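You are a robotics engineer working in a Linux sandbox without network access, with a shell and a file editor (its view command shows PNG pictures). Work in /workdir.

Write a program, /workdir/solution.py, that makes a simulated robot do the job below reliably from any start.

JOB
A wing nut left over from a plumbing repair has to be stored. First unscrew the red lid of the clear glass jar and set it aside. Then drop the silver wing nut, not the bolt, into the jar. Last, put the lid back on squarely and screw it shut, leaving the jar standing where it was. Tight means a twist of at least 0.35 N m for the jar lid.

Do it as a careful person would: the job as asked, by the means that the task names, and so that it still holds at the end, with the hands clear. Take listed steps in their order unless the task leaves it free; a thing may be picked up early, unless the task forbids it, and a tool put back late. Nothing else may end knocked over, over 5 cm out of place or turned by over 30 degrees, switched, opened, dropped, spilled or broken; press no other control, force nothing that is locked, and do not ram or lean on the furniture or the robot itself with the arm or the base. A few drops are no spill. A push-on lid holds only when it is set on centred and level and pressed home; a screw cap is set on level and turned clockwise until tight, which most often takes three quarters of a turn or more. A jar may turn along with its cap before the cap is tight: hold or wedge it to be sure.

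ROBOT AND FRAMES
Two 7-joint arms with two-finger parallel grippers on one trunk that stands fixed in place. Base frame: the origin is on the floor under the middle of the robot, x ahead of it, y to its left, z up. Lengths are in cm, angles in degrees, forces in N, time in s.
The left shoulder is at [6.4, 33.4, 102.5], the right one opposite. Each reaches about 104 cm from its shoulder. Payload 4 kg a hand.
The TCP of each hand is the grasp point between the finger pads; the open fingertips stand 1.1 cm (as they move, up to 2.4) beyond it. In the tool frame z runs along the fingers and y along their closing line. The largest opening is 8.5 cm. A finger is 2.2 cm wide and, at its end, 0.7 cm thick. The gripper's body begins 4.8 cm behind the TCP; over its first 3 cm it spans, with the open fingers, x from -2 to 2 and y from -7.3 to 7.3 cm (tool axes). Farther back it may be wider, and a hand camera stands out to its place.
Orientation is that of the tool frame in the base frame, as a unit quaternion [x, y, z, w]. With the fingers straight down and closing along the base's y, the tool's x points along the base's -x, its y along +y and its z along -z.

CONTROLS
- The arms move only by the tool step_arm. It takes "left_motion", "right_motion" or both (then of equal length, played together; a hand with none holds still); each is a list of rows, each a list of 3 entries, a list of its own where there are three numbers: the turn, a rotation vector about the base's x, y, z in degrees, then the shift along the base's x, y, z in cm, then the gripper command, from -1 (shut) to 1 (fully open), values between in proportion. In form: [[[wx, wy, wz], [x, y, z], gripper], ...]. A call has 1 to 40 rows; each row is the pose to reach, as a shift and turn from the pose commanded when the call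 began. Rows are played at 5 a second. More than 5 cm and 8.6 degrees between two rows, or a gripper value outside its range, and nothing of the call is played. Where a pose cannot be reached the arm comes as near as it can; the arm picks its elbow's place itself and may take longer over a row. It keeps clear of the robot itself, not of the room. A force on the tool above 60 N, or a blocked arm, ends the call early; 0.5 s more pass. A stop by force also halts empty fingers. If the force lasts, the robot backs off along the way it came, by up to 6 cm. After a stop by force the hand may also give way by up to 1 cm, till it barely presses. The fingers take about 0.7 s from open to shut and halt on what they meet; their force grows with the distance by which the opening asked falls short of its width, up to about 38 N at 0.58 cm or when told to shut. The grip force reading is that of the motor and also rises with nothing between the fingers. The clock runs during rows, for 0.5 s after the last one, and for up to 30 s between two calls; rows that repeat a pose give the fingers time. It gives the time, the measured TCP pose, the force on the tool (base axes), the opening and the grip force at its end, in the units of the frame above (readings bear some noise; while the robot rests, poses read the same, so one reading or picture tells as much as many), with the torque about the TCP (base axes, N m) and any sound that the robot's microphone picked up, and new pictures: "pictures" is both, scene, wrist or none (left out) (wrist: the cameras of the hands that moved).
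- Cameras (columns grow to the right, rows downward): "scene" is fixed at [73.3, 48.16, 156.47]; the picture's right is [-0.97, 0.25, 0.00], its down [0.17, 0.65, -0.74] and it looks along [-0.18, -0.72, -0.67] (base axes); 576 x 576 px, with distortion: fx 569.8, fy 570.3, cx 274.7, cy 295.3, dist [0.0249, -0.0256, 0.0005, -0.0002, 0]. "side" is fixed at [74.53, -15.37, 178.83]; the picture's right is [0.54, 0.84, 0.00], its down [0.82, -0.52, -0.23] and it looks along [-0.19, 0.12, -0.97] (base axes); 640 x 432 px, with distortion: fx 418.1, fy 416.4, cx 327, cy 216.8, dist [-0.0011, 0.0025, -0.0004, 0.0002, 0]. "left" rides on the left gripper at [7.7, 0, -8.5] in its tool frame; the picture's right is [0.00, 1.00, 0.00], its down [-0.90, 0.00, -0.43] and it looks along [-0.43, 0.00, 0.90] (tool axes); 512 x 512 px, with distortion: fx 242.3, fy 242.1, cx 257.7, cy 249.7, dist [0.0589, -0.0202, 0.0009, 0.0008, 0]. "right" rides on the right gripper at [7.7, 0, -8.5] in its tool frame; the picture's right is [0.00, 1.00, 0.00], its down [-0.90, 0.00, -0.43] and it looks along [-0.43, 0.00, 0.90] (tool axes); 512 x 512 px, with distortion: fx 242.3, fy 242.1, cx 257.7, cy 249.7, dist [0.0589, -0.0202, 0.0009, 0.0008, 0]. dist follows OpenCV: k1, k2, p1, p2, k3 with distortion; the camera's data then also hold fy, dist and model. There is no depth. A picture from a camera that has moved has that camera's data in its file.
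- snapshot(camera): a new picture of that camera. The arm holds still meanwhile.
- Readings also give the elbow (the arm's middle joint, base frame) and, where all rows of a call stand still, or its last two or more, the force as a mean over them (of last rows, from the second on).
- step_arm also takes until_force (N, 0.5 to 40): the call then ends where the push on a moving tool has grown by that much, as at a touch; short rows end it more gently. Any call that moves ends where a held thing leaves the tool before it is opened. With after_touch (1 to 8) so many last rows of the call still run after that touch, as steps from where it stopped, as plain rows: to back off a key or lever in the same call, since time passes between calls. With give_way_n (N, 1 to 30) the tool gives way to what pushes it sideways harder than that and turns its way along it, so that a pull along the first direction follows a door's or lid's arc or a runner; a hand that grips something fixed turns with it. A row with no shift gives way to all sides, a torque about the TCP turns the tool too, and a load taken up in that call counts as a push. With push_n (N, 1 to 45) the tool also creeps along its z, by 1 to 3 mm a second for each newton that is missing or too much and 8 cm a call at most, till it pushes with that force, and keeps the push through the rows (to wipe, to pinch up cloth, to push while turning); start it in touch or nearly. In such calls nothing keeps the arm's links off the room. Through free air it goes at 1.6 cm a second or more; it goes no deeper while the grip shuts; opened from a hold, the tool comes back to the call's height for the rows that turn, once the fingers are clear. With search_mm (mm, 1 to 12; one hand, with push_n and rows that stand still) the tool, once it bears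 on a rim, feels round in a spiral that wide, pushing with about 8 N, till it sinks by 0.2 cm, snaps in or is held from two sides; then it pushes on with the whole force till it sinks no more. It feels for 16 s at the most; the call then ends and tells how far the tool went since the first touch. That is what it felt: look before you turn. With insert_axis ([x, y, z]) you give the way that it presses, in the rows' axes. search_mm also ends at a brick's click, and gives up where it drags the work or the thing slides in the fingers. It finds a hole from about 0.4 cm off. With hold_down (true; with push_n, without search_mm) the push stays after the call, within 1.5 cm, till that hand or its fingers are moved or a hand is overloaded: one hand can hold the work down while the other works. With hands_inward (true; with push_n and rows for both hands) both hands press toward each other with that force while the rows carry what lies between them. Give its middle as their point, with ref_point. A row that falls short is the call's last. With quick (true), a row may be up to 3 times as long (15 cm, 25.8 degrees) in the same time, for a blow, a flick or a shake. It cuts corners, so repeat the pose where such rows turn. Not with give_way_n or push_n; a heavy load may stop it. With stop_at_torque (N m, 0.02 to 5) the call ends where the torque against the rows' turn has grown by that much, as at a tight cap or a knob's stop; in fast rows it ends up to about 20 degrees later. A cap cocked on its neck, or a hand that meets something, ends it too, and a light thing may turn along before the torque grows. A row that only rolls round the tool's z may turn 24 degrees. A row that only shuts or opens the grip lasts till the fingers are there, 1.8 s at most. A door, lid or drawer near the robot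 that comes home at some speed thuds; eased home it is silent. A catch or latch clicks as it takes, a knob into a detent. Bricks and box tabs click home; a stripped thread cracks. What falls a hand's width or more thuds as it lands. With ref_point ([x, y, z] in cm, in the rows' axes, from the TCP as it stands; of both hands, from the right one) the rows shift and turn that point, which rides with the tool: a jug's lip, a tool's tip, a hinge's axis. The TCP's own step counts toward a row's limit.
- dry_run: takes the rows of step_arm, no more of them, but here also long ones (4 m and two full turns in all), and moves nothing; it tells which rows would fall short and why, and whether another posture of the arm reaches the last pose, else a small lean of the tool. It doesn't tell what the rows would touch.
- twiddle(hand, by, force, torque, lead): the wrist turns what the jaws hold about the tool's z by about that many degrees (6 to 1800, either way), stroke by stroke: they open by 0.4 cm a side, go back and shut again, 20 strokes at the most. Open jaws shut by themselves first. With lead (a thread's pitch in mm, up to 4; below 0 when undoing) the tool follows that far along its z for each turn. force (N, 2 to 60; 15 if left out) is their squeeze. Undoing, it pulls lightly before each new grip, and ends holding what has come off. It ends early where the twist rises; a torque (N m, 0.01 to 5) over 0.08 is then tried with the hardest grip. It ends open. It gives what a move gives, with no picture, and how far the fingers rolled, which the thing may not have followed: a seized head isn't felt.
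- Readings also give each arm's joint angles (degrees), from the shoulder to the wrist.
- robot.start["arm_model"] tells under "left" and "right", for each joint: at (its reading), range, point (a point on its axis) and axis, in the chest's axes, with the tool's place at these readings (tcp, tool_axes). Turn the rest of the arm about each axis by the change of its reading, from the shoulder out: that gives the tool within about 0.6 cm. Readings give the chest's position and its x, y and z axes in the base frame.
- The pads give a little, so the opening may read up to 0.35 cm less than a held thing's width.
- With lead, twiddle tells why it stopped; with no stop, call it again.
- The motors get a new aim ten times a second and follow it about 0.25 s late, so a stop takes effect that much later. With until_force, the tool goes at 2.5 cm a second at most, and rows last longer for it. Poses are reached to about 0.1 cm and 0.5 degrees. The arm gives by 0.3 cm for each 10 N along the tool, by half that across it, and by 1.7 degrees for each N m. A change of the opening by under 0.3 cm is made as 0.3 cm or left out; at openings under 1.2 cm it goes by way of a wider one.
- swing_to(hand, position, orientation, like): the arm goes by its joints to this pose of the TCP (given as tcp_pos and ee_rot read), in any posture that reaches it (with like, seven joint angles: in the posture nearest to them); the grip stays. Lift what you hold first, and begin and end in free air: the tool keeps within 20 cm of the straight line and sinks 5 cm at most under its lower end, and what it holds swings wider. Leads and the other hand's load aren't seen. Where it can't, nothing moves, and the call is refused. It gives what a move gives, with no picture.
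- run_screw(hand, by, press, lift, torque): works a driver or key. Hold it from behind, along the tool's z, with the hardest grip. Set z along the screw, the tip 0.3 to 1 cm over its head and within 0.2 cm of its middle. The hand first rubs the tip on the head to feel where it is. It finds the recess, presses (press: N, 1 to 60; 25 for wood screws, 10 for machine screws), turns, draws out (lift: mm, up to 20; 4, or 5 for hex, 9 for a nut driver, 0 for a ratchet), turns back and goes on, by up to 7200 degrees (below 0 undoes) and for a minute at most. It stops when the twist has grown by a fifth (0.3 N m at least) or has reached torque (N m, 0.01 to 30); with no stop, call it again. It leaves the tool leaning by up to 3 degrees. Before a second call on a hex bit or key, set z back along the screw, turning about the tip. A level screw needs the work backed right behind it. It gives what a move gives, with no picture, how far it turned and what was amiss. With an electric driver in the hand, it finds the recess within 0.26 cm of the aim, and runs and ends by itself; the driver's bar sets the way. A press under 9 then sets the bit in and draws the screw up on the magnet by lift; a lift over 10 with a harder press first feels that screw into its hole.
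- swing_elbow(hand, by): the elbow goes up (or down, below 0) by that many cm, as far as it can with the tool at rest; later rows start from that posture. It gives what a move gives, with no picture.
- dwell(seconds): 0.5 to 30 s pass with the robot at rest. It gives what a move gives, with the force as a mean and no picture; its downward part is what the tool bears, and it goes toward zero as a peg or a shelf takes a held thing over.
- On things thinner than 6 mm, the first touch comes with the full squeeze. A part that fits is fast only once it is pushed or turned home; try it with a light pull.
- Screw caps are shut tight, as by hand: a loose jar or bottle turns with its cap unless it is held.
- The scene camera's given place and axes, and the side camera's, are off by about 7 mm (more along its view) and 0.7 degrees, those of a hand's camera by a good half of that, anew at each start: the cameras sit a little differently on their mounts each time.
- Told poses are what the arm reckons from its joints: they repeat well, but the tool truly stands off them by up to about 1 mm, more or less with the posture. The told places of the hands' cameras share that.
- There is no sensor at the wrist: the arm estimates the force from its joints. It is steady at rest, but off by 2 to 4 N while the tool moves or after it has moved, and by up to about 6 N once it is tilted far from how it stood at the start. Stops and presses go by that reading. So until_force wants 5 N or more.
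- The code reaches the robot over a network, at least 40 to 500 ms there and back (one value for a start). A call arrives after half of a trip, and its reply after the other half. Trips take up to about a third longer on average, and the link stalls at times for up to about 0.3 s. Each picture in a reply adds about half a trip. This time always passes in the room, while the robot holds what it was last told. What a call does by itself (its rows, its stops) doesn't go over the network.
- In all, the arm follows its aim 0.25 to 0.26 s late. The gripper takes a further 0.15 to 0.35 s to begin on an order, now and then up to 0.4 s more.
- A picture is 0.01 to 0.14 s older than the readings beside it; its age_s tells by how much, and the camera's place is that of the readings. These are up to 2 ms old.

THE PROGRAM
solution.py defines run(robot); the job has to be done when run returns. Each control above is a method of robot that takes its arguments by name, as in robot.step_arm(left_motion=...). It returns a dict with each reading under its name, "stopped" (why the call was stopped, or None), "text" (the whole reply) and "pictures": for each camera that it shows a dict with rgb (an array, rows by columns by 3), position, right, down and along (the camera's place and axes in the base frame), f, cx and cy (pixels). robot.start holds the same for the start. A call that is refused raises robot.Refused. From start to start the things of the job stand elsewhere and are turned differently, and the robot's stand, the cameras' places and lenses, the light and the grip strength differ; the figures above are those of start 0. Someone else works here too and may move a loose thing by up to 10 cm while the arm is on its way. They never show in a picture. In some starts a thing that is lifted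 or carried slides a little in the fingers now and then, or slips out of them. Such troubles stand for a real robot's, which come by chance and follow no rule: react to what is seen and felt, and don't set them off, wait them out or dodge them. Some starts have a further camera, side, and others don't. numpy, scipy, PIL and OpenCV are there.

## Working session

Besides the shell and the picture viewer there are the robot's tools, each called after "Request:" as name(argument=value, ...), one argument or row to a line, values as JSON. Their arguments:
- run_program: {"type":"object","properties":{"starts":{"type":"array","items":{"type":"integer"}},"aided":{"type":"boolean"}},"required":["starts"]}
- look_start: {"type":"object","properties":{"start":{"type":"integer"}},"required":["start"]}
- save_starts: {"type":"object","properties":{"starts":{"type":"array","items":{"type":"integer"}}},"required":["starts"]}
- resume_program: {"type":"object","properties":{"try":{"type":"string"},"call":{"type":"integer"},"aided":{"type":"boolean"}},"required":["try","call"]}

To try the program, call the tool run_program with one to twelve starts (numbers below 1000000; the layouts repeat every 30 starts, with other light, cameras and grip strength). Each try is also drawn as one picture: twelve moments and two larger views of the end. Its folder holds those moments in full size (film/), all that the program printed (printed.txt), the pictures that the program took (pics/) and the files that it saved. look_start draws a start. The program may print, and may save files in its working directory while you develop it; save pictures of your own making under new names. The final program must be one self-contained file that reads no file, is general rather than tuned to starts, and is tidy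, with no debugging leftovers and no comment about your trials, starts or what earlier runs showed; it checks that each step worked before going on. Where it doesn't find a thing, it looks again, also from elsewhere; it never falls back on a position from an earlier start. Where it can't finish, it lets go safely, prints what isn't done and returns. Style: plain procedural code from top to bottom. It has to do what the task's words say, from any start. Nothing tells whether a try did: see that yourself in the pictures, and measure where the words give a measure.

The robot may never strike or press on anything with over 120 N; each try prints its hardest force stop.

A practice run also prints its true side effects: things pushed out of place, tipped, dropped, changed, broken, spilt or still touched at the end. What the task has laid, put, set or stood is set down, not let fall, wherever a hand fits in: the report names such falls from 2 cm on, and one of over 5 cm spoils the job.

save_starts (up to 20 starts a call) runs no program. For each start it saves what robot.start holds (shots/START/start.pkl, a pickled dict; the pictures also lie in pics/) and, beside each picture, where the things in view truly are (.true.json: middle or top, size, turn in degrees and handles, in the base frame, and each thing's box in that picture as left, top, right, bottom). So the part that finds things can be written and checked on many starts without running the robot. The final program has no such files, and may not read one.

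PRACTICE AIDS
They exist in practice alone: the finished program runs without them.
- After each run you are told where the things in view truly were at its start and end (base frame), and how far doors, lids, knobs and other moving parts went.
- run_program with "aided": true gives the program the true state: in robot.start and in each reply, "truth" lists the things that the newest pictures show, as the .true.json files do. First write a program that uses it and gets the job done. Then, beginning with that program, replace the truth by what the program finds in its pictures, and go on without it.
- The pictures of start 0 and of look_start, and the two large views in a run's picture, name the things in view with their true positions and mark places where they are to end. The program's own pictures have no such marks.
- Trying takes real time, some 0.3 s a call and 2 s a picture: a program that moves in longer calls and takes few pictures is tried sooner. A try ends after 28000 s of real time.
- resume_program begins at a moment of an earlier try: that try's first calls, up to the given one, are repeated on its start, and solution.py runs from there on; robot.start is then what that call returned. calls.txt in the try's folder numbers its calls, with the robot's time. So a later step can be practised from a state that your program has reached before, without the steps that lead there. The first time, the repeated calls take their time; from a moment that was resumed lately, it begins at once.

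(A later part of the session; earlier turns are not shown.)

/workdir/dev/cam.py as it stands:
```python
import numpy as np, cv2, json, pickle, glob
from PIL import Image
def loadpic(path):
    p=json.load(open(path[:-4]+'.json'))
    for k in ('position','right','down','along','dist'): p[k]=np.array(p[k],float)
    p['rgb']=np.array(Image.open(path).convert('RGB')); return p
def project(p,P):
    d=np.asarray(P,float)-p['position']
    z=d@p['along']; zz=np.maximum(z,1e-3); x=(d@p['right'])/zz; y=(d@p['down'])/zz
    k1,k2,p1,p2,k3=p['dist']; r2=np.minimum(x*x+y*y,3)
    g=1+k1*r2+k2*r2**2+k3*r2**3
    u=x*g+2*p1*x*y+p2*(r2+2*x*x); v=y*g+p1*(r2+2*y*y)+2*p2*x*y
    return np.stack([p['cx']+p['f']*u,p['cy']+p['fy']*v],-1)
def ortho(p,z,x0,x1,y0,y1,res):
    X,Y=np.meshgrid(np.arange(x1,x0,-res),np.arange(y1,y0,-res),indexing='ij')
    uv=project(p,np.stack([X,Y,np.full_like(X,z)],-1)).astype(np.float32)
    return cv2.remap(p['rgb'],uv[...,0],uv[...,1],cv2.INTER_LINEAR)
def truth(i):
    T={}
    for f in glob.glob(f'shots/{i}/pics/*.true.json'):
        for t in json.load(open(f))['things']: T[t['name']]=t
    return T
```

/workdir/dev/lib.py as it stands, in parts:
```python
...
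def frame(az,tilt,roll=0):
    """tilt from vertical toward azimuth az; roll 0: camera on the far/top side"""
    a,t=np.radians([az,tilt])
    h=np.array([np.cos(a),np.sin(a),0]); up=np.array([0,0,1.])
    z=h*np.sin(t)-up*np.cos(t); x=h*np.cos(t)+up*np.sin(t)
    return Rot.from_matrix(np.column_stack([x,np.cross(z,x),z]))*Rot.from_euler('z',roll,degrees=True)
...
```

View /workdir/dev/m.png

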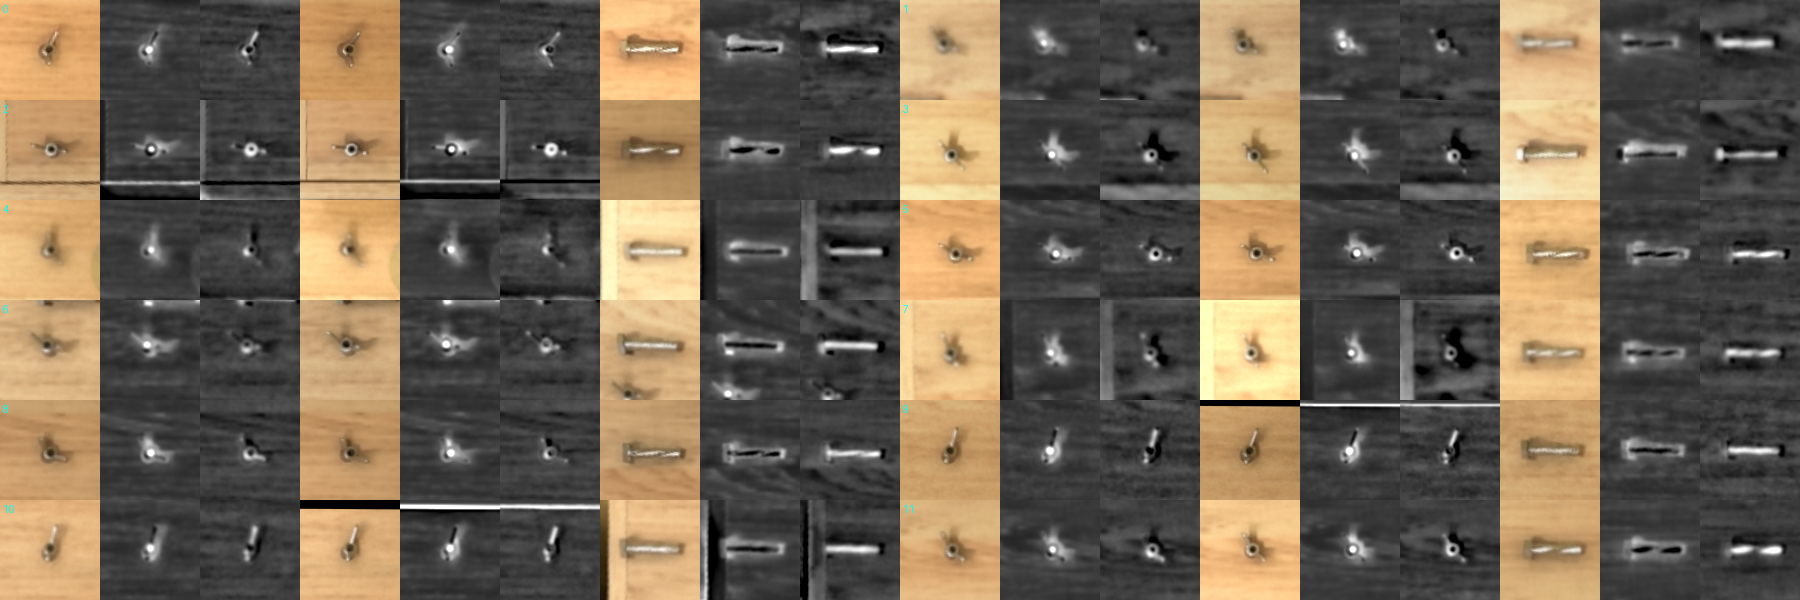

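```bash
cd /workdir; mkdir -p src; cat > src/a_head.py <<'E'
"""Store a wing nut in a screw-top glass jar.

The right hand holds the jar from the side, and brings it within reach of the left hand if need be.
The left hand unscrews the lid, sets it aside, fetches the nut and screws the lid back on.
Lengths are in cm, angles in degrees, forces in N and twists in N m, all in the base frame.
"""
import cv2
import numpy as np
from scipy.optimize import least_squares
from scipy.spatial.transform import Rotation

# The things.
JAR_RADIUS, JAR_HEIGHT, CLOSED_HEIGHT = 3.6, 9.8, 10.1
LID_RADIUS, LID_HEIGHT = 3.05, 1.5
COLLAR_RADIUS, COLLAR_LEVEL = 2.95, 8.4
HUB_HEIGHT, WING_HEIGHT = 0.9, 1.6
UP = np.array([0.0, 0.0, 1.0])

state = {}  # latest readings, grip commands and camera corrections
world = {}  # what has been seen so far


def unit(vector):
    return np.asarray(vector, float) / np.linalg.norm(vector)


def heading(angle):
    return np.array([np.cos(np.radians(angle)), np.sin(np.radians(angle)), 0.0])


def bearing(vector):
    return float(np.degrees(np.arctan2(vector[1], vector[0])))


def about(axis, angle):
    return Rotation.from_rotvec(unit(axis) * np.radians(angle))


def apart(a, b):
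    """Horizontal distance."""
    return float(np.hypot(a[0] - b[0], a[1] - b[1]))


E
cat > src/b_camera.py <<'E'
# ---------------------------------------------------------------- cameras

def mount(picture, correction=None):
    """Place and axes (rows: right, down, along) of a picture's camera, with its mounting error taken out."""
    if correction is None:
        correction = state["correction"].get(picture["camera"], np.zeros(6))
    axes = np.array([picture["right"], picture["down"], picture["along"]], float)
    place = np.asarray(picture["position"], float) + correction[:3] @ axes
    return place, Rotation.from_rotvec(np.radians(correction[3:])).as_matrix() @ axes


def project(picture, points, correction=None):
    place, axes = mount(picture, correction)
    local = (np.asarray(points, float) - place) @ axes.T
    depth = np.maximum(local[..., 2], 0.01)
    x, y = np.clip(local[..., 0] / depth, -1.5, 1.5), np.clip(local[..., 1] / depth, -1.5, 1.5)
    k1, k2, p1, p2, k3 = picture.get("dist", np.zeros(5))
    r2 = x * x + y * y
    radial = 1 + r2 * (k1 + r2 * (k2 + r2 * k3))
    u = x * radial + 2 * p1 * x * y + p2 * (r2 + 2 * x * x)
    v = y * radial + p1 * (r2 + 2 * y * y) + 2 * p2 * x * y
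    return np.stack([picture["cx"] + picture["f"] * u, picture["cy"] + picture.get("fy", picture["f"]) * v], -1)


def sight_line(picture, pixel):
    lens = np.array([[picture["f"], 0, picture["cx"]], [0, picture.get("fy", picture["f"]), picture["cy"]], [0, 0, 1]])
    dist = np.asarray(picture.get("dist", np.zeros(5)), float)
    x, y = cv2.undistortPoints(np.array([[pixel]], float), lens, dist)[0, 0]
    return unit(np.array([x, y, 1.0]) @ mount(picture)[1])


def in_picture(picture, pixels, margin=2):
    rows, columns = picture["rgb"].shape[:2]
    return ((pixels >= margin) & (pixels <= np.array([columns, rows]) - 1 - margin)).all(-1)


def sample(image, pixels):
    pixels = pixels.astype(np.float32)
    return cv2.remap(image, pixels[..., 0], pixels[..., 1], cv2.INTER_LINEAR, borderMode=cv2.BORDER_REPLICATE)


def level_grid(low, high, height, cell):
    x, y = np.meshgrid(np.arange(low[0], high[0], cell), np.arange(low[1], high[1], cell), indexing="ij")
    return np.stack([x, y, np.full_like(x, height)], -1)


def from_above(picture, grid):
    """The picture redrawn on a level grid, and where it covers that grid."""
    pixels = project(picture, grid)
    return sample(picture["rgb"], pixels), in_picture(picture, pixels)


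def hidden(picture, grid, balls):
    """Where balls (rows of x, y, z, radius) hide the grid from the camera."""
    place = mount(picture)[0]
    rays = grid[::3, ::3] - place
    rays /= np.linalg.norm(rays, axis=-1, keepdims=True)
    covered = np.zeros(rays.shape[:2], bool)
    for ball in balls:
        distance = np.linalg.norm(ball[:3] - place)
        if distance > ball[3] + 1:
            covered |= rays @ (ball[:3] - place) > np.sqrt(distance ** 2 - ball[3] ** 2)
    return covered.repeat(3, 0).repeat(3, 1)[:grid.shape[0], :grid.shape[1]]


def blur(image, sigma):
    return cv2.GaussianBlur(image, (0, 0), sigma)


def disc(radius):
    return cv2.getStructuringElement(cv2.MORPH_ELLIPSE, (2 * radius + 1, 2 * radius + 1))


def shrink(mask, radius):
    return cv2.erode(mask.astype(np.uint8), disc(radius)) > 0


def grow(mask, radius):
    return cv2.dilate(mask.astype(np.uint8), disc(radius)) > 0


E
cat > src/c_lid.py <<'E'
# ---------------------------------------------------------------- seeing the lid

def redness(rgb):
    """Positive on red and pink; about zero on grey and on wood, whether lit or in shadow."""
    return rgb.astype(np.float32) @ np.array([1, -2, 1], np.float32)


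def red_mask(rgb):
    smooth = blur(rgb.astype(np.float32), 1.0)
    return redness(smooth) > 14 + 0.07 * smooth.sum(-1)


def rim(centre, radius, axis=UP, count=72):
    across = unit(np.cross(axis, [0.31, 0.95, 0.0]))
    angles = np.linspace(0, 2 * np.pi, count, endpoint=False)[:, None]
    return centre + radius * (np.cos(angles) * across + np.sin(angles) * np.cross(axis, across))


def lid_outline(picture, top, axis=UP):
    points = np.vstack([rim(top, LID_RADIUS, axis), rim(top - LID_HEIGHT * axis, LID_RADIUS, axis)])
    return cv2.convexHull(project(picture, points).astype(np.float32))


def spot_lid(picture, top_height=None):
    """Rough middle of the lid's top: the red patch that best has the lid's outline, or None."""
    mask = cv2.morphologyEx(red_mask(picture["rgb"]).astype(np.uint8), cv2.MORPH_OPEN, disc(2))
    place = mount(picture)[0]
    best, best_match = None, 0.8
    for contour in cv2.findContours(mask, cv2.RETR_EXTERNAL, cv2.CHAIN_APPROX_NONE)[0]:
        hull = cv2.convexHull(contour.astype(np.float32))
        moments = cv2.moments(hull)
        if moments["m00"] < 120 or not in_picture(picture, hull, 1).all():
            continue
        ray = sight_line(picture, (moments["m10"] / moments["m00"], moments["m01"] / moments["m00"]))
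        if ray[2] > -0.1:
            continue
        reach = 40.0
        for _ in range(3):
            outline = lid_outline(picture, place + reach * ray + UP * LID_HEIGHT / 2)
            reach *= np.sqrt(cv2.contourArea(outline) / moments["m00"])
        if top_height is not None:
            reach = (top_height - LID_HEIGHT / 2 - place[2]) / ray[2]
        top = place + reach * ray + UP * LID_HEIGHT / 2
        outline = lid_outline(picture, top)
        shared = cv2.intersectConvexConvex(outline, hull)[0]
        match = shared / (cv2.contourArea(outline) + moments["m00"] - shared)
        solid = cv2.countNonZero(mask & cv2.fillConvexPoly(np.zeros_like(mask), hull.astype(np.int32), 1))
        if match > best_match and solid > 0.7 * moments["m00"] and 5 < reach < 160:
            best, best_match = top, match
    return best


def red_edges(picture, top, axis, radius, height, span):
    """Points of a red cylinder's outline (radial vector, depth under the top) with the edges seen near them."""
    place = mount(picture)[0]
    radial = rim(np.zeros(3), 1.0, axis)
    towards = place - top - radius * radial
    facing = (radial * towards).sum(1) > 0
    steep = unit(place - top) @ axis > 0.8 or height == 0
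    if (place - top) @ axis < 0.3:
        return np.zeros((0, 3)), np.zeros(0), np.zeros((0, 2)), np.zeros((0, 2))
    radial, depth = radial[~facing | steep], np.where(facing, height, 0.0)[~facing | steep]
    points = top + radius * radial - depth[:, None] * axis
    pixels = project(picture, points)
    tangent = project(picture, points + 0.05 * np.cross(axis, radial)) - pixels
    normal = tangent[:, ::-1] * [1, -1] / (np.linalg.norm(tangent, axis=1, keepdims=True) + 1e-9)
    normal *= np.sign(((project(picture, points + 0.05 * radial) - pixels) * normal).sum(1, keepdims=True))
    reach = 3 + span * picture["f"] / np.linalg.norm(place - top)
    offsets = np.arange(-reach, reach, 0.25)
    profile = sample(blur(redness(picture["rgb"]), 0.8), pixels[:, None] + offsets[:, None] * normal[:, None])
    fall = profile[:, :-12] - profile[:, 12:]
    strongest = fall.max(1, keepdims=True)
    peak = fall.argmax(1)[:, None]
    weight = np.maximum(fall - 0.6 * strongest, 0) * (np.abs(np.arange(fall.shape[1]) - peak) < 12) + 1e-9
    edges = pixels + normal * ((weight * offsets[6:-6]).sum(1) / weight.sum(1))[:, None]
    inner = np.take_along_axis(profile, peak, 1)[:, 0]
    good = (strongest[:, 0] > 14) & (inner > 14) & in_picture(picture, edges, 4)
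    return radial[good], depth[good], edges[good], normal[good]


def fit_red(pictures, top, slack=(3.0, 0.02, 0.01), axis=UP, radius=LID_RADIUS, height=LID_HEIGHT, calibrate=None):
    """Fit the lid (or the jar's red collar) to its edges in the pictures; gives (top, axis) or None.

    slack says how far it may lie from the guess: sideways, in height and in tilt. With calibrate, that
    camera's mounting error is fitted as well, which takes pictures from several sides.
    """
    spread = np.array([slack[0], slack[0], slack[1], slack[2], slack[2], 0.3] + [0.4] * 6 * bool(calibrate))
    guess = np.zeros(len(spread))
    if calibrate:
        guess[6:] = state["correction"][calibrate]
    kept = dict(state["correction"])

    def turned(values):
        return Rotation.from_rotvec(np.radians([values[3], values[4], 0.0])).as_matrix()

    def misses(values, found, tilt):
        change = turned(values) @ tilt.T
        errors = []
        for picture, (radial, depth, edges, normal) in zip(pictures, found):
            points = top + values[:3] + radius * radial @ change.T - depth[:, None] * (turned(values) @ axis)
            pixels = project(picture, points, values[6:] if picture["camera"] == calibrate else None)
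            errors.append(((edges - pixels) * normal).sum(1) - values[5])
        return np.concatenate(errors)

    def cost(values, found, tilt):
        errors = misses(values, found, tilt)
        return np.r_[np.sign(errors) * np.sqrt(np.log1p(errors ** 2)), values / spread]

    for span in (1.3, 0.7, 0.3, 0.15):
        tilt = turned(guess)
        found = [red_edges(picture, top + guess[:3], tilt @ axis, radius, height, span) for picture in pictures]
        if min(len(edges[0]) for edges in found) < 12:
            state["correction"] = kept
            return None
        guess = least_squares(cost, guess, args=(found, tilt), x_scale=spread, max_nfev=30).x
        if calibrate:
            state["correction"][calibrate] = guess[6:]
    close = np.split(np.abs(misses(guess, found, tilt)) < 1.3, np.cumsum([len(edges[0]) for edges in found])[:-1])
    state["fit"] = (guess.round(2), [(int(c.sum()), len(c)) for c in close])  # DEV
    if any(hits.sum() < max(16, 0.6 * len(hits)) for hits in close):
        state["correction"] = kept
        return None
    return top + guess[:3], turned(guess) @ axis


E
cat > dev/off.py <<'E'
import sys; sys.path.insert(0,'/workdir/dev')
from cam import loadpic, truth; from mont import mont
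import glob,json,pickle,time
np=__import__('numpy'); np.set_printoptions(precision=2,suppress=True,linewidth=200)
src=''.join(open(f).read() for f in sorted(glob.glob('/workdir/src/*.py')))
exec(compile(src,'sol','exec'))
def reset():
    state['correction']={'left':np.zeros(6),'right':np.zeros(6)}
def lp(f):
    p=loadpic(f); p['camera']=f[:-4].split('_')[-1]; return p
reset()
E
cat > dev/t2.py <<'E'
exec(open('dev/off.py').read())
for i in range(12):
    T=truth(i); j=np.array(T['glass jar']['centre'])+[0,0,5.2]
    ps=[lp(f) for f in sorted(glob.glob(f'runs/010_start{i}/pics/*.png'))]
    s=[spot_lid(p) for p in ps]
    print(i,[None if a is None else list(map(float,(a-j).round(1))) for a in s])
    for p in ps[4:]:
        a=spot_lid(p)
        if a is not None:
            r=fit_red([p],a,(3,3,.01)); print('     ',None if r is None else r[0]-j,state['fit'][1],end='')
    print()
reset()
fs=sorted(glob.glob('runs/004_start0/pics/*_right.png'))[1:]
j=np.array([85.2,-13.6,90.1])
for f in fs:
    p=lp(f); a=spot_lid(p,90.1); r=fit_red([p],j+.4,(3,3,.01)); print(f,a if a is None else a-j,r and r[0]-j,state['fit'])
t=time.time()
r=fit_red([lp(f) for f in fs[:4]],j+.4,(3,3,.01),calibrate='right'); print(r[0]-j,state['fit'],time.time()-t)
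for f in fs:
    p=lp(f); r=fit_red([p],j+.4,(3,3,3)); print(f,r and (r[0]-j,r[1]),state['fit'])
fs=sorted(glob.glob('runs/005_start0/pics/*_left.png'))
j=np.array([66.15,2.0,90.1])
r=fit_red([lp(f) for f in fs[:3]],j+[.4,.4,0],calibrate='left'); print(r[0]-j,state['fit'])
for f in fs:
    p=lp(f); r=fit_red([p],j+.4,(3,3,3)); print(f,r and (r[0]-j,r[1]),state['fit'])
for f in ('083_left','084_right','079_right','078_left'):
  for rad,z in ((2.95,88.4),(2.9,88.4),(3.0,88.4)):
    r=fit_red([lp(f'runs/007_start0/pics/{f}.png')],np.array([66.1,2.1,z+.15]),(3,3,.01),radius=rad,height=0); print(f,rad,r and r[0],state['fit'])
E
python3 dev/t2.py
```

```text
0 [[-1.7, 0.3, 1.4], None, [0.2, 2.4, 1.5], [-0.5, -0.4, 0.4], None, None, [-0.1, 0.1, 0.5]]
      [ 0.28 -0.01 -0.18] [(39, 39)]
1 [None, [3.8, 0.2, -2.3], [0.8, 2.9, 2.6], [-0.0, -0.4, -0.3], None, None, None]

2 [None, [0.5, 0.3, -1.0], [-1.8, -0.1, 0.0], [-0.1, 0.2, 0.5], [0.1, -0.1, -0.1], [0.2, -0.1, -0.2], [0.1, -0.2, -0.4]]
      [ 0.07 -0.02 -0.28] [(72, 72)]      [ 0.05  0.05 -0.27] [(72, 72)]      [ 0.07 -0.21 -0.65] [(72, 72)]
3 [[0.3, -0.4, 0.3], [1.8, 0.9, -2.8], [-1.4, 0.1, 1.3], [-0.3, 0.3, -2.6], [-0.4, -0.1, 0.6], [-0.3, -0.4, 0.8], [-0.2, -0.1, 0.4]]
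      [-0.73  0.03  0.87] [(72, 72)]      [-0.65 -0.07  1.14] [(72, 72)]      [-0.54 -0.22  0.76] [(72, 72)]
4 [None, [1.2, 0.4, -2.1], [0.1, 1.4, 1.7], [0.7, 0.0, -1.6], [0.2, -0.1, -0.2], None, [-0.0, -0.5, -0.8]]
      [ 0.08  0.13 -0.04] [(72, 72)]      [ 0.05 -0.24 -0.54] [(72, 72)]
5 [None, [1.3, -0.6, -1.9], [-1.7, 1.7, 0.1], [0.5, -1.0, -0.9], None, None, [-0.7, -0.4, 0.3]]
      [-0.3  -0.54 -0.26] [(39, 39)]
6 [None, None, [0.5, 1.7, 0.4], [0.5, 0.1, -1.9], [0.3, 0.3, 0.4], [0.4, 0.2, 0.5], [0.3, 0.6, 0.1]]
      [0.25 0.28 0.12] [(72, 72)]      [0.22 0.31 0.36] [(72, 72)]      [0.27 0.34 0.26] [(72, 72)]
7 [[-0.3, 0.4, 0.5], [3.1, 0.4, -3.9], [0.1, 1.4, 1.7], [0.6, 0.0, 0.4], [-0.3, -0.0, 0.5], [-0.1, -0.2, 0.3], [-0.2, 0.3, -0.2]]
      [-0.35 -0.    0.22] [(72, 72)]      [-0.32 -0.03  0.31] [(72, 72)]      [-0.17  0.29 -0.48] [(70, 72)]
8 [None, [1.0, 0.6, -1.2], [0.6, 0.3, 0.6], [0.3, 0.6, -2.6], [-0.4, 0.3, 0.5], None, [-0.1, -0.0, 0.1]]
      [-0.09 -0.22 -0.36] [(39, 39)]      [-0.19  0.06 -0.06] [(72, 72)]
9 [[0.9, -0.9, -1.2], [1.3, -0.2, -1.1], [-1.6, 1.3, 1.5], [0.4, -0.2, -0.2], [-0.3, 0.3, 0.3], None, [0.0, 0.1, 0.0]]
      [ 0.14 -0.17 -0.44] [(39, 39)]      [-0.1   0.18  0.02] [(72, 72)]
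10 [None, [0.9, -0.0, -0.7], [0.0, 2.1, 1.3], [-0.9, 0.3, -0.4], [-0.2, 0.4, 1.0], None, [0.0, -0.1, 0.3]]
      [-0.25  0.41  0.78] [(72, 72)]      [-0.05  0.04  0.2 ] [(72, 72)]
11 [None, [2.1, 0.4, -1.7], [-1.5, 1.2, 2.8], [-0.6, -0.2, -0.9], None, None, None]

runs/004_start0/pics/009_right.png [-0.89  0.41  0.  ] [ 0.78  0.25 -0.68] (array([ 0.38, -0.15, -1.08,  0.  , -0.  ,  0.  ]), [(39, 39)])
runs/004_start0/pics/010_right.png [-0.26  0.16  0.  ] [ 0.71  0.64 -0.3 ] (array([ 0.31,  0.24, -0.7 ,  0.  , -0.  ,  0.  ]), [(39, 39)])
runs/004_start0/pics/012_right.png [-0.45  0.35  0.  ] [ 0.77  0.56 -0.59] (array([ 0.37,  0.16, -0.99,  0.  , -0.  , -0.  ]), [(39, 39)])
runs/004_start0/pics/013_right.png [-0.86  0.26  0.  ] [ 0.61  0.49 -0.39] (array([ 0.21,  0.09, -0.79,  0.  , -0.  ,  0.02]), [(41, 41)])
runs/004_start0/pics/014_right.png None [ 0.47  0.46 -0.36] (array([ 0.07,  0.06, -0.76,  0.  , -0.  ,  0.05]), [(45, 46)])
runs/004_start0/pics/016_right.png None [ 0.48  0.4  -0.32] (array([ 0.08,  0.  , -0.72,  0.  , -0.  ,  0.04]), [(46, 46)])
runs/004_start0/pics/018_right.png None None (array([ 0.08,  0.  , -0.72,  0.  , -0.  ,  0.04]), [(46, 46)])
[ 0.63  0.26 -0.2 ] (array([ 0.23, -0.14, -0.6 ,  0.  , -0.  , -0.3 ,  0.2 , -0.07, -0.01, -0.27, -0.1 ,  0.  ]), [(39, 39), (39, 39), (39, 39), (41, 41)]) 0.1649155616760254
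runs/004_start0/pics/009_right.png (array([ 0.85,  0.22, -0.39]), array([-0.01, -0.  ,  1.  ])) (array([ 0.45, -0.18, -0.79,  0.25, -0.71, -0.  ]), [(39, 39)])
runs/004_start0/pics/010_right.png (array([ 0.75,  0.31, -0.34]), array([-0.01, -0.  ,  1.  ])) (array([ 0.35, -0.09, -0.74,  0.18, -0.55,  0.  ]), [(39, 39)])
runs/004_start0/pics/012_right.png (array([ 0.92,  0.33, -0.43]), array([-0.  , -0.01,  1.  ])) (array([ 0.52, -0.07, -0.83,  0.34, -0.28, -0.  ]), [(39, 39)])
runs/004_start0/pics/013_right.png (array([ 0.66,  0.26, -0.26]), array([-0.01, -0.  ,  1.  ])) (array([ 0.26, -0.14, -0.66,  0.15, -0.77,  0.01]), [(41, 41)])
runs/004_start0/pics/014_right.png (array([ 0.51,  0.25, -0.28]), array([-0.02, -0.  ,  1.  ])) (array([ 0.11, -0.15, -0.68,  0.11, -1.  ,  0.01]), [(46, 46)])
runs/004_start0/pics/016_right.png (array([ 0.55,  0.19, -0.23]), array([-0.01, -0.  ,  1.  ])) (array([ 0.15, -0.21, -0.63,  0.21, -0.79,  0.  ]), [(46, 46)])
runs/004_start0/pics/018_right.png None (array([ 0.15, -0.21, -0.63,  0.21, -0.79,  0.  ]), [(46, 46)])
[ 0.02 -0.06  0.  ] (array([-0.38, -0.46,  0.  , -0.  ,  0.  ,  0.14,  0.1 ,  0.31,  0.21, -0.35,  0.02,  0.01]), [(67, 72), (69, 72), (72, 72)])
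runs/005_start0/pics/021_left.png (array([ 0.08, -0.09,  0.01]), array([ 0.05, -0.02,  1.  ])) (array([-0.32, -0.49, -0.39,  1.12,  2.8 ,  0.01]), [(67, 72)])
runs/005_start0/pics/022_left.png (array([ 0.03, -0.01, -0.01]), array([0.01, 0.04, 1.  ])) (array([-0.37, -0.41, -0.41, -2.4 ,  0.44,  0.02]), [(69, 72)])
runs/005_start0/pics/024_left.png (array([ 0.09, -0.01,  0.02]), array([0.04, 0.02, 1.  ])) (array([-0.31, -0.41, -0.38, -0.99,  2.33,  0.02]), [(72, 72)])
runs/005_start0/pics/025_left.png (array([-0.03, -0.02, -0.02]), array([ 0.01, -0.01,  1.  ])) (array([-0.43, -0.42, -0.42,  0.53,  0.33,  0.  ]), [(46, 46)])
runs/005_start0/pics/033_left.png (array([ 0.02, -0.12,  0.05]), array([0.  , 0.02, 1.  ])) (array([-0.38, -0.52, -0.35, -1.23,  0.17,  0.  ]), [(46, 46)])
083_left 2.95 [66.33  2.16 89.02] (array([0.23, 0.06, 0.47, 0.  , 0.  , 0.01]), [(72, 72)])
083_left 2.9 [66.44  2.2  89.3 ] (array([0.34, 0.1 , 0.75, 0.  , 0.  , 0.01]), [(72, 72)])
083_left 3.0 [66.21  2.11 88.74] (array([0.11, 0.01, 0.19, 0.  , 0.  , 0.  ]), [(72, 72)])
084_right 2.95 [66.33  2.29 88.46] (array([ 0.23,  0.19, -0.09,  0.  , -0.  ,  0.3 ]), [(72, 72)])
084_right 2.9 [66.23  2.23 88.56] (array([ 0.13,  0.13,  0.01,  0.  , -0.  ,  0.3 ]), [(72, 72)])
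084_right 3.0 [66.44  2.34 88.36] (array([ 0.34,  0.24, -0.19,  0.  , -0.  ,  0.3 ]), [(72, 72)])
079_right 2.95 [66.33  2.28 88.45] (array([ 0.23,  0.18, -0.1 ,  0.  , -0.  ,  0.3 ]), [(72, 72)])
079_right 2.9 [66.22  2.23 88.55] (array([ 0.12,  0.13, -0.  ,  0.  , -0.  ,  0.3 ]), [(72, 72)])
079_right 3.0 [66.43  2.34 88.34] (array([ 0.33,  0.24, -0.21,  0.  , -0.  ,  0.3 ]), [(72, 72)])
078_left 2.95 [66.36  2.19 89.06] (array([ 0.26,  0.09,  0.51,  0.  ,  0.  , -0.  ]), [(59, 60)])
078_left 2.9 [66.47  2.24 89.32] (array([ 0.37,  0.14,  0.77,  0.  ,  0.  , -0.  ]), [(59, 60)])
078_left 3.0 [66.25  2.15 88.8 ] (array([ 0.15,  0.05,  0.25,  0.  ,  0.  , -0.  ]), [(59, 60)])
```

```bash
cd /workdir; ls; ls src dev runs; cat src/a_head.py src/b_camera.py src/c_lid.py
```

```text
dev
pics
runs
shots
solution.py
src
start0
dev:
cam.py
lib.py
m.png
m1.png
m2.png
m3.png
m4.png
m5.png
m6.png
mont.py
off.py
t1.py
t2.py

runs:
002_start0
003_start0
004_start0
005_start0
006_start0
007_start0
008_start0
009_start0
010_start0
010_start1
010_start10
010_start11
010_start2
010_start3
010_start4
010_start5
010_start6
010_start7
010_start8
010_start9

src:
a_head.py
b_camera.py
c_lid.py
"""Store a wing nut in a screw-top glass jar.

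The right hand holds the jar from the side, and brings it within reach of the left hand if need be.
The left hand unscrews the lid, sets it aside, fetches the nut and screws the lid back on.
Lengths are in cm, angles in degrees, forces in N and twists in N m, all in the base frame.
"""
import cv2
import numpy as np
from scipy.optimize import least_squares
from scipy.spatial.transform import Rotation

# The things.
JAR_RADIUS, JAR_HEIGHT, CLOSED_HEIGHT = 3.6, 9.8, 10.1
LID_RADIUS, LID_HEIGHT = 3.05, 1.5
COLLAR_RADIUS, COLLAR_LEVEL = 2.95, 8.4
HUB_HEIGHT, WING_HEIGHT = 0.9, 1.6
UP = np.array([0.0, 0.0, 1.0])

state = {}  # latest readings, grip commands and camera corrections
world = {}  # what has been seen so far


def unit(vector):
    return np.asarray(vector, float) / np.linalg.norm(vector)


def heading(angle):
    return np.array([np.cos(np.radians(angle)), np.sin(np.radians(angle)), 0.0])


def bearing(vector):
    return float(np.degrees(np.arctan2(vector[1], vector[0])))


def about(axis, angle):
    return Rotation.from_rotvec(unit(axis) * np.radians(angle))


def apart(a, b):
    """Horizontal distance."""
    return float(np.hypot(a[0] - b[0], a[1] - b[1]))


# ---------------------------------------------------------------- cameras

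def mount(picture, correction=None):
    """Place and axes (rows: right, down, along) of a picture's camera, with its mounting error taken out."""
    if correction is None:
        correction = state["correction"].get(picture["camera"], np.zeros(6))
    axes = np.array([picture["right"], picture["down"], picture["along"]], float)
    place = np.asarray(picture["position"], float) + correction[:3] @ axes
    return place, Rotation.from_rotvec(np.radians(correction[3:])).as_matrix() @ axes


def project(picture, points, correction=None):
    place, axes = mount(picture, correction)
    local = (np.asarray(points, float) - place) @ axes.T
    depth = np.maximum(local[..., 2], 0.01)
    x, y = np.clip(local[..., 0] / depth, -1.5, 1.5), np.clip(local[..., 1] / depth, -1.5, 1.5)
    k1, k2, p1, p2, k3 = picture.get("dist", np.zeros(5))
    r2 = x * x + y * y
    radial = 1 + r2 * (k1 + r2 * (k2 + r2 * k3))
    u = x * radial + 2 * p1 * x * y + p2 * (r2 + 2 * x * x)
    v = y * radial + p1 * (r2 + 2 * y * y) + 2 * p2 * x * y
    return np.stack([picture["cx"] + picture["f"] * u, picture["cy"] + picture.get("fy", picture["f"]) * v], -1)


def sight_line(picture, pixel):
    lens = np.array([[picture["f"], 0, picture["cx"]], [0, picture.get("fy", picture["f"]), picture["cy"]], [0, 0, 1]])
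    dist = np.asarray(picture.get("dist", np.zeros(5)), float)
    x, y = cv2.undistortPoints(np.array([[pixel]], float), lens, dist)[0, 0]
    return unit(np.array([x, y, 1.0]) @ mount(picture)[1])


def in_picture(picture, pixels, margin=2):
    rows, columns = picture["rgb"].shape[:2]
    return ((pixels >= margin) & (pixels <= np.array([columns, rows]) - 1 - margin)).all(-1)


def sample(image, pixels):
    pixels = pixels.astype(np.float32)
    return cv2.remap(image, pixels[..., 0], pixels[..., 1], cv2.INTER_LINEAR, borderMode=cv2.BORDER_REPLICATE)


def level_grid(low, high, height, cell):
    x, y = np.meshgrid(np.arange(low[0], high[0], cell), np.arange(low[1], high[1], cell), indexing="ij")
    return np.stack([x, y, np.full_like(x, height)], -1)


def from_above(picture, grid):
    """The picture redrawn on a level grid, and where it covers that grid."""
    pixels = project(picture, grid)
    return sample(picture["rgb"], pixels), in_picture(picture, pixels)


def hidden(picture, grid, balls):
    """Where balls (rows of x, y, z, radius) hide the grid from the camera."""
    place = mount(picture)[0]
    rays = grid[::3, ::3] - place
    rays /= np.linalg.norm(rays, axis=-1, keepdims=True)
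    covered = np.zeros(rays.shape[:2], bool)
    for ball in balls:
        distance = np.linalg.norm(ball[:3] - place)
        if distance > ball[3] + 1:
            covered |= rays @ (ball[:3] - place) > np.sqrt(distance ** 2 - ball[3] ** 2)
    return covered.repeat(3, 0).repeat(3, 1)[:grid.shape[0], :grid.shape[1]]


def blur(image, sigma):
    return cv2.GaussianBlur(image, (0, 0), sigma)


def disc(radius):
    return cv2.getStructuringElement(cv2.MORPH_ELLIPSE, (2 * radius + 1, 2 * radius + 1))


def shrink(mask, radius):
    return cv2.erode(mask.astype(np.uint8), disc(radius)) > 0


def grow(mask, radius):
    return cv2.dilate(mask.astype(np.uint8), disc(radius)) > 0


# ---------------------------------------------------------------- seeing the lid

def redness(rgb):
    """Positive on red and pink; about zero on grey and on wood, whether lit or in shadow."""
    return rgb.astype(np.float32) @ np.array([1, -2, 1], np.float32)


def red_mask(rgb):
    smooth = blur(rgb.astype(np.float32), 1.0)
    return redness(smooth) > 14 + 0.07 * smooth.sum(-1)


def rim(centre, radius, axis=UP, count=72):
    across = unit(np.cross(axis, [0.31, 0.95, 0.0]))
    angles = np.linspace(0, 2 * np.pi, count, endpoint=False)[:, None]
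    return centre + radius * (np.cos(angles) * across + np.sin(angles) * np.cross(axis, across))


def lid_outline(picture, top, axis=UP):
    points = np.vstack([rim(top, LID_RADIUS, axis), rim(top - LID_HEIGHT * axis, LID_RADIUS, axis)])
    return cv2.convexHull(project(picture, points).astype(np.float32))


def spot_lid(picture, top_height=None):
    """Rough middle of the lid's top: the red patch that best has the lid's outline, or None."""
    mask = cv2.morphologyEx(red_mask(picture["rgb"]).astype(np.uint8), cv2.MORPH_OPEN, disc(2))
    place = mount(picture)[0]
    best, best_match = None, 0.8
    for contour in cv2.findContours(mask, cv2.RETR_EXTERNAL, cv2.CHAIN_APPROX_NONE)[0]:
        hull = cv2.convexHull(contour.astype(np.float32))
        moments = cv2.moments(hull)
        if moments["m00"] < 120 or not in_picture(picture, hull, 1).all():
            continue
        ray = sight_line(picture, (moments["m10"] / moments["m00"], moments["m01"] / moments["m00"]))
        if ray[2] > -0.1:
            continue
        reach = 40.0
        for _ in range(3):
            outline = lid_outline(picture, place + reach * ray + UP * LID_HEIGHT / 2)
            reach *= np.sqrt(cv2.contourArea(outline) / moments["m00"])
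        if top_height is not None:
            reach = (top_height - LID_HEIGHT / 2 - place[2]) / ray[2]
        top = place + reach * ray + UP * LID_HEIGHT / 2
        outline = lid_outline(picture, top)
        shared = cv2.intersectConvexConvex(outline, hull)[0]
        match = shared / (cv2.contourArea(outline) + moments["m00"] - shared)
        solid = cv2.countNonZero(mask & cv2.fillConvexPoly(np.zeros_like(mask), hull.astype(np.int32), 1))
        if match > best_match and solid > 0.7 * moments["m00"] and 5 < reach < 160:
            best, best_match = top, match
    return best


def red_edges(picture, top, axis, radius, height, span):
    """Points of a red cylinder's outline (radial vector, depth under the top) with the edges seen near them."""
    place = mount(picture)[0]
    radial = rim(np.zeros(3), 1.0, axis)
    towards = place - top - radius * radial
    facing = (radial * towards).sum(1) > 0
    steep = unit(place - top) @ axis > 0.8 or height == 0
    if (place - top) @ axis < 0.3:
        return np.zeros((0, 3)), np.zeros(0), np.zeros((0, 2)), np.zeros((0, 2))
    radial, depth = radial[~facing | steep], np.where(facing, height, 0.0)[~facing | steep]
    points = top + radius * radial - depth[:, None] * axis
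    pixels = project(picture, points)
    tangent = project(picture, points + 0.05 * np.cross(axis, radial)) - pixels
    normal = tangent[:, ::-1] * [1, -1] / (np.linalg.norm(tangent, axis=1, keepdims=True) + 1e-9)
    normal *= np.sign(((project(picture, points + 0.05 * radial) - pixels) * normal).sum(1, keepdims=True))
    reach = 3 + span * picture["f"] / np.linalg.norm(place - top)
    offsets = np.arange(-reach, reach, 0.25)
    profile = sample(blur(redness(picture["rgb"]), 0.8), pixels[:, None] + offsets[:, None] * normal[:, None])
    fall = profile[:, :-12] - profile[:, 12:]
    strongest = fall.max(1, keepdims=True)
    peak = fall.argmax(1)[:, None]
    weight = np.maximum(fall - 0.6 * strongest, 0) * (np.abs(np.arange(fall.shape[1]) - peak) < 12) + 1e-9
    edges = pixels + normal * ((weight * offsets[6:-6]).sum(1) / weight.sum(1))[:, None]
    inner = np.take_along_axis(profile, peak, 1)[:, 0]
    good = (strongest[:, 0] > 14) & (inner > 14) & in_picture(picture, edges, 4)
    return radial[good], depth[good], edges[good], normal[good]


def fit_red(pictures, top, slack=(3.0, 0.02, 0.01), axis=UP, radius=LID_RADIUS, height=LID_HEIGHT, calibrate=None):
    """Fit the lid (or the jar's red collar) to its edges in the pictures; gives (top, axis) or None.

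    slack says how far it may lie from the guess: sideways, in height and in tilt. With calibrate, that
    camera's mounting error is fitted as well, which takes pictures from several sides.
    """
    spread = np.array([slack[0], slack[0], slack[1], slack[2], slack[2], 0.3] + [0.4] * 6 * bool(calibrate))
    guess = np.zeros(len(spread))
    if calibrate:
        guess[6:] = state["correction"][calibrate]
    kept = dict(state["correction"])

    def turned(values):
        return Rotation.from_rotvec(np.radians([values[3], values[4], 0.0])).as_matrix()

    def misses(values, found, tilt):
        change = turned(values) @ tilt.T
        errors = []
        for picture, (radial, depth, edges, normal) in zip(pictures, found):
            points = top + values[:3] + radius * radial @ change.T - depth[:, None] * (turned(values) @ axis)
            pixels = project(picture, points, values[6:] if picture["camera"] == calibrate else None)
            errors.append(((edges - pixels) * normal).sum(1) - values[5])
        return np.concatenate(errors)

    def cost(values, found, tilt):
        errors = misses(values, found, tilt)
        return np.r_[np.sign(errors) * np.sqrt(np.log1p(errors ** 2)), values / spread]

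    for span in (1.3, 0.7, 0.3, 0.15):
        tilt = turned(guess)
        found = [red_edges(picture, top + guess[:3], tilt @ axis, radius, height, span) for picture in pictures]
        if min(len(edges[0]) for edges in found) < 12:
            state["correction"] = kept
            return None
        guess = least_squares(cost, guess, args=(found, tilt), x_scale=spread, max_nfev=30).x
        if calibrate:
            state["correction"][calibrate] = guess[6:]
    close = np.split(np.abs(misses(guess, found, tilt)) < 1.3, np.cumsum([len(edges[0]) for edges in found])[:-1])
    state["fit"] = (guess.round(2), [(int(c.sum()), len(c)) for c in close])  # DEV
    if any(hits.sum() < max(16, 0.6 * len(hits)) for hits in close):
        state["correction"] = kept
        return None
    return top + guess[:3], turned(guess) @ axis
```

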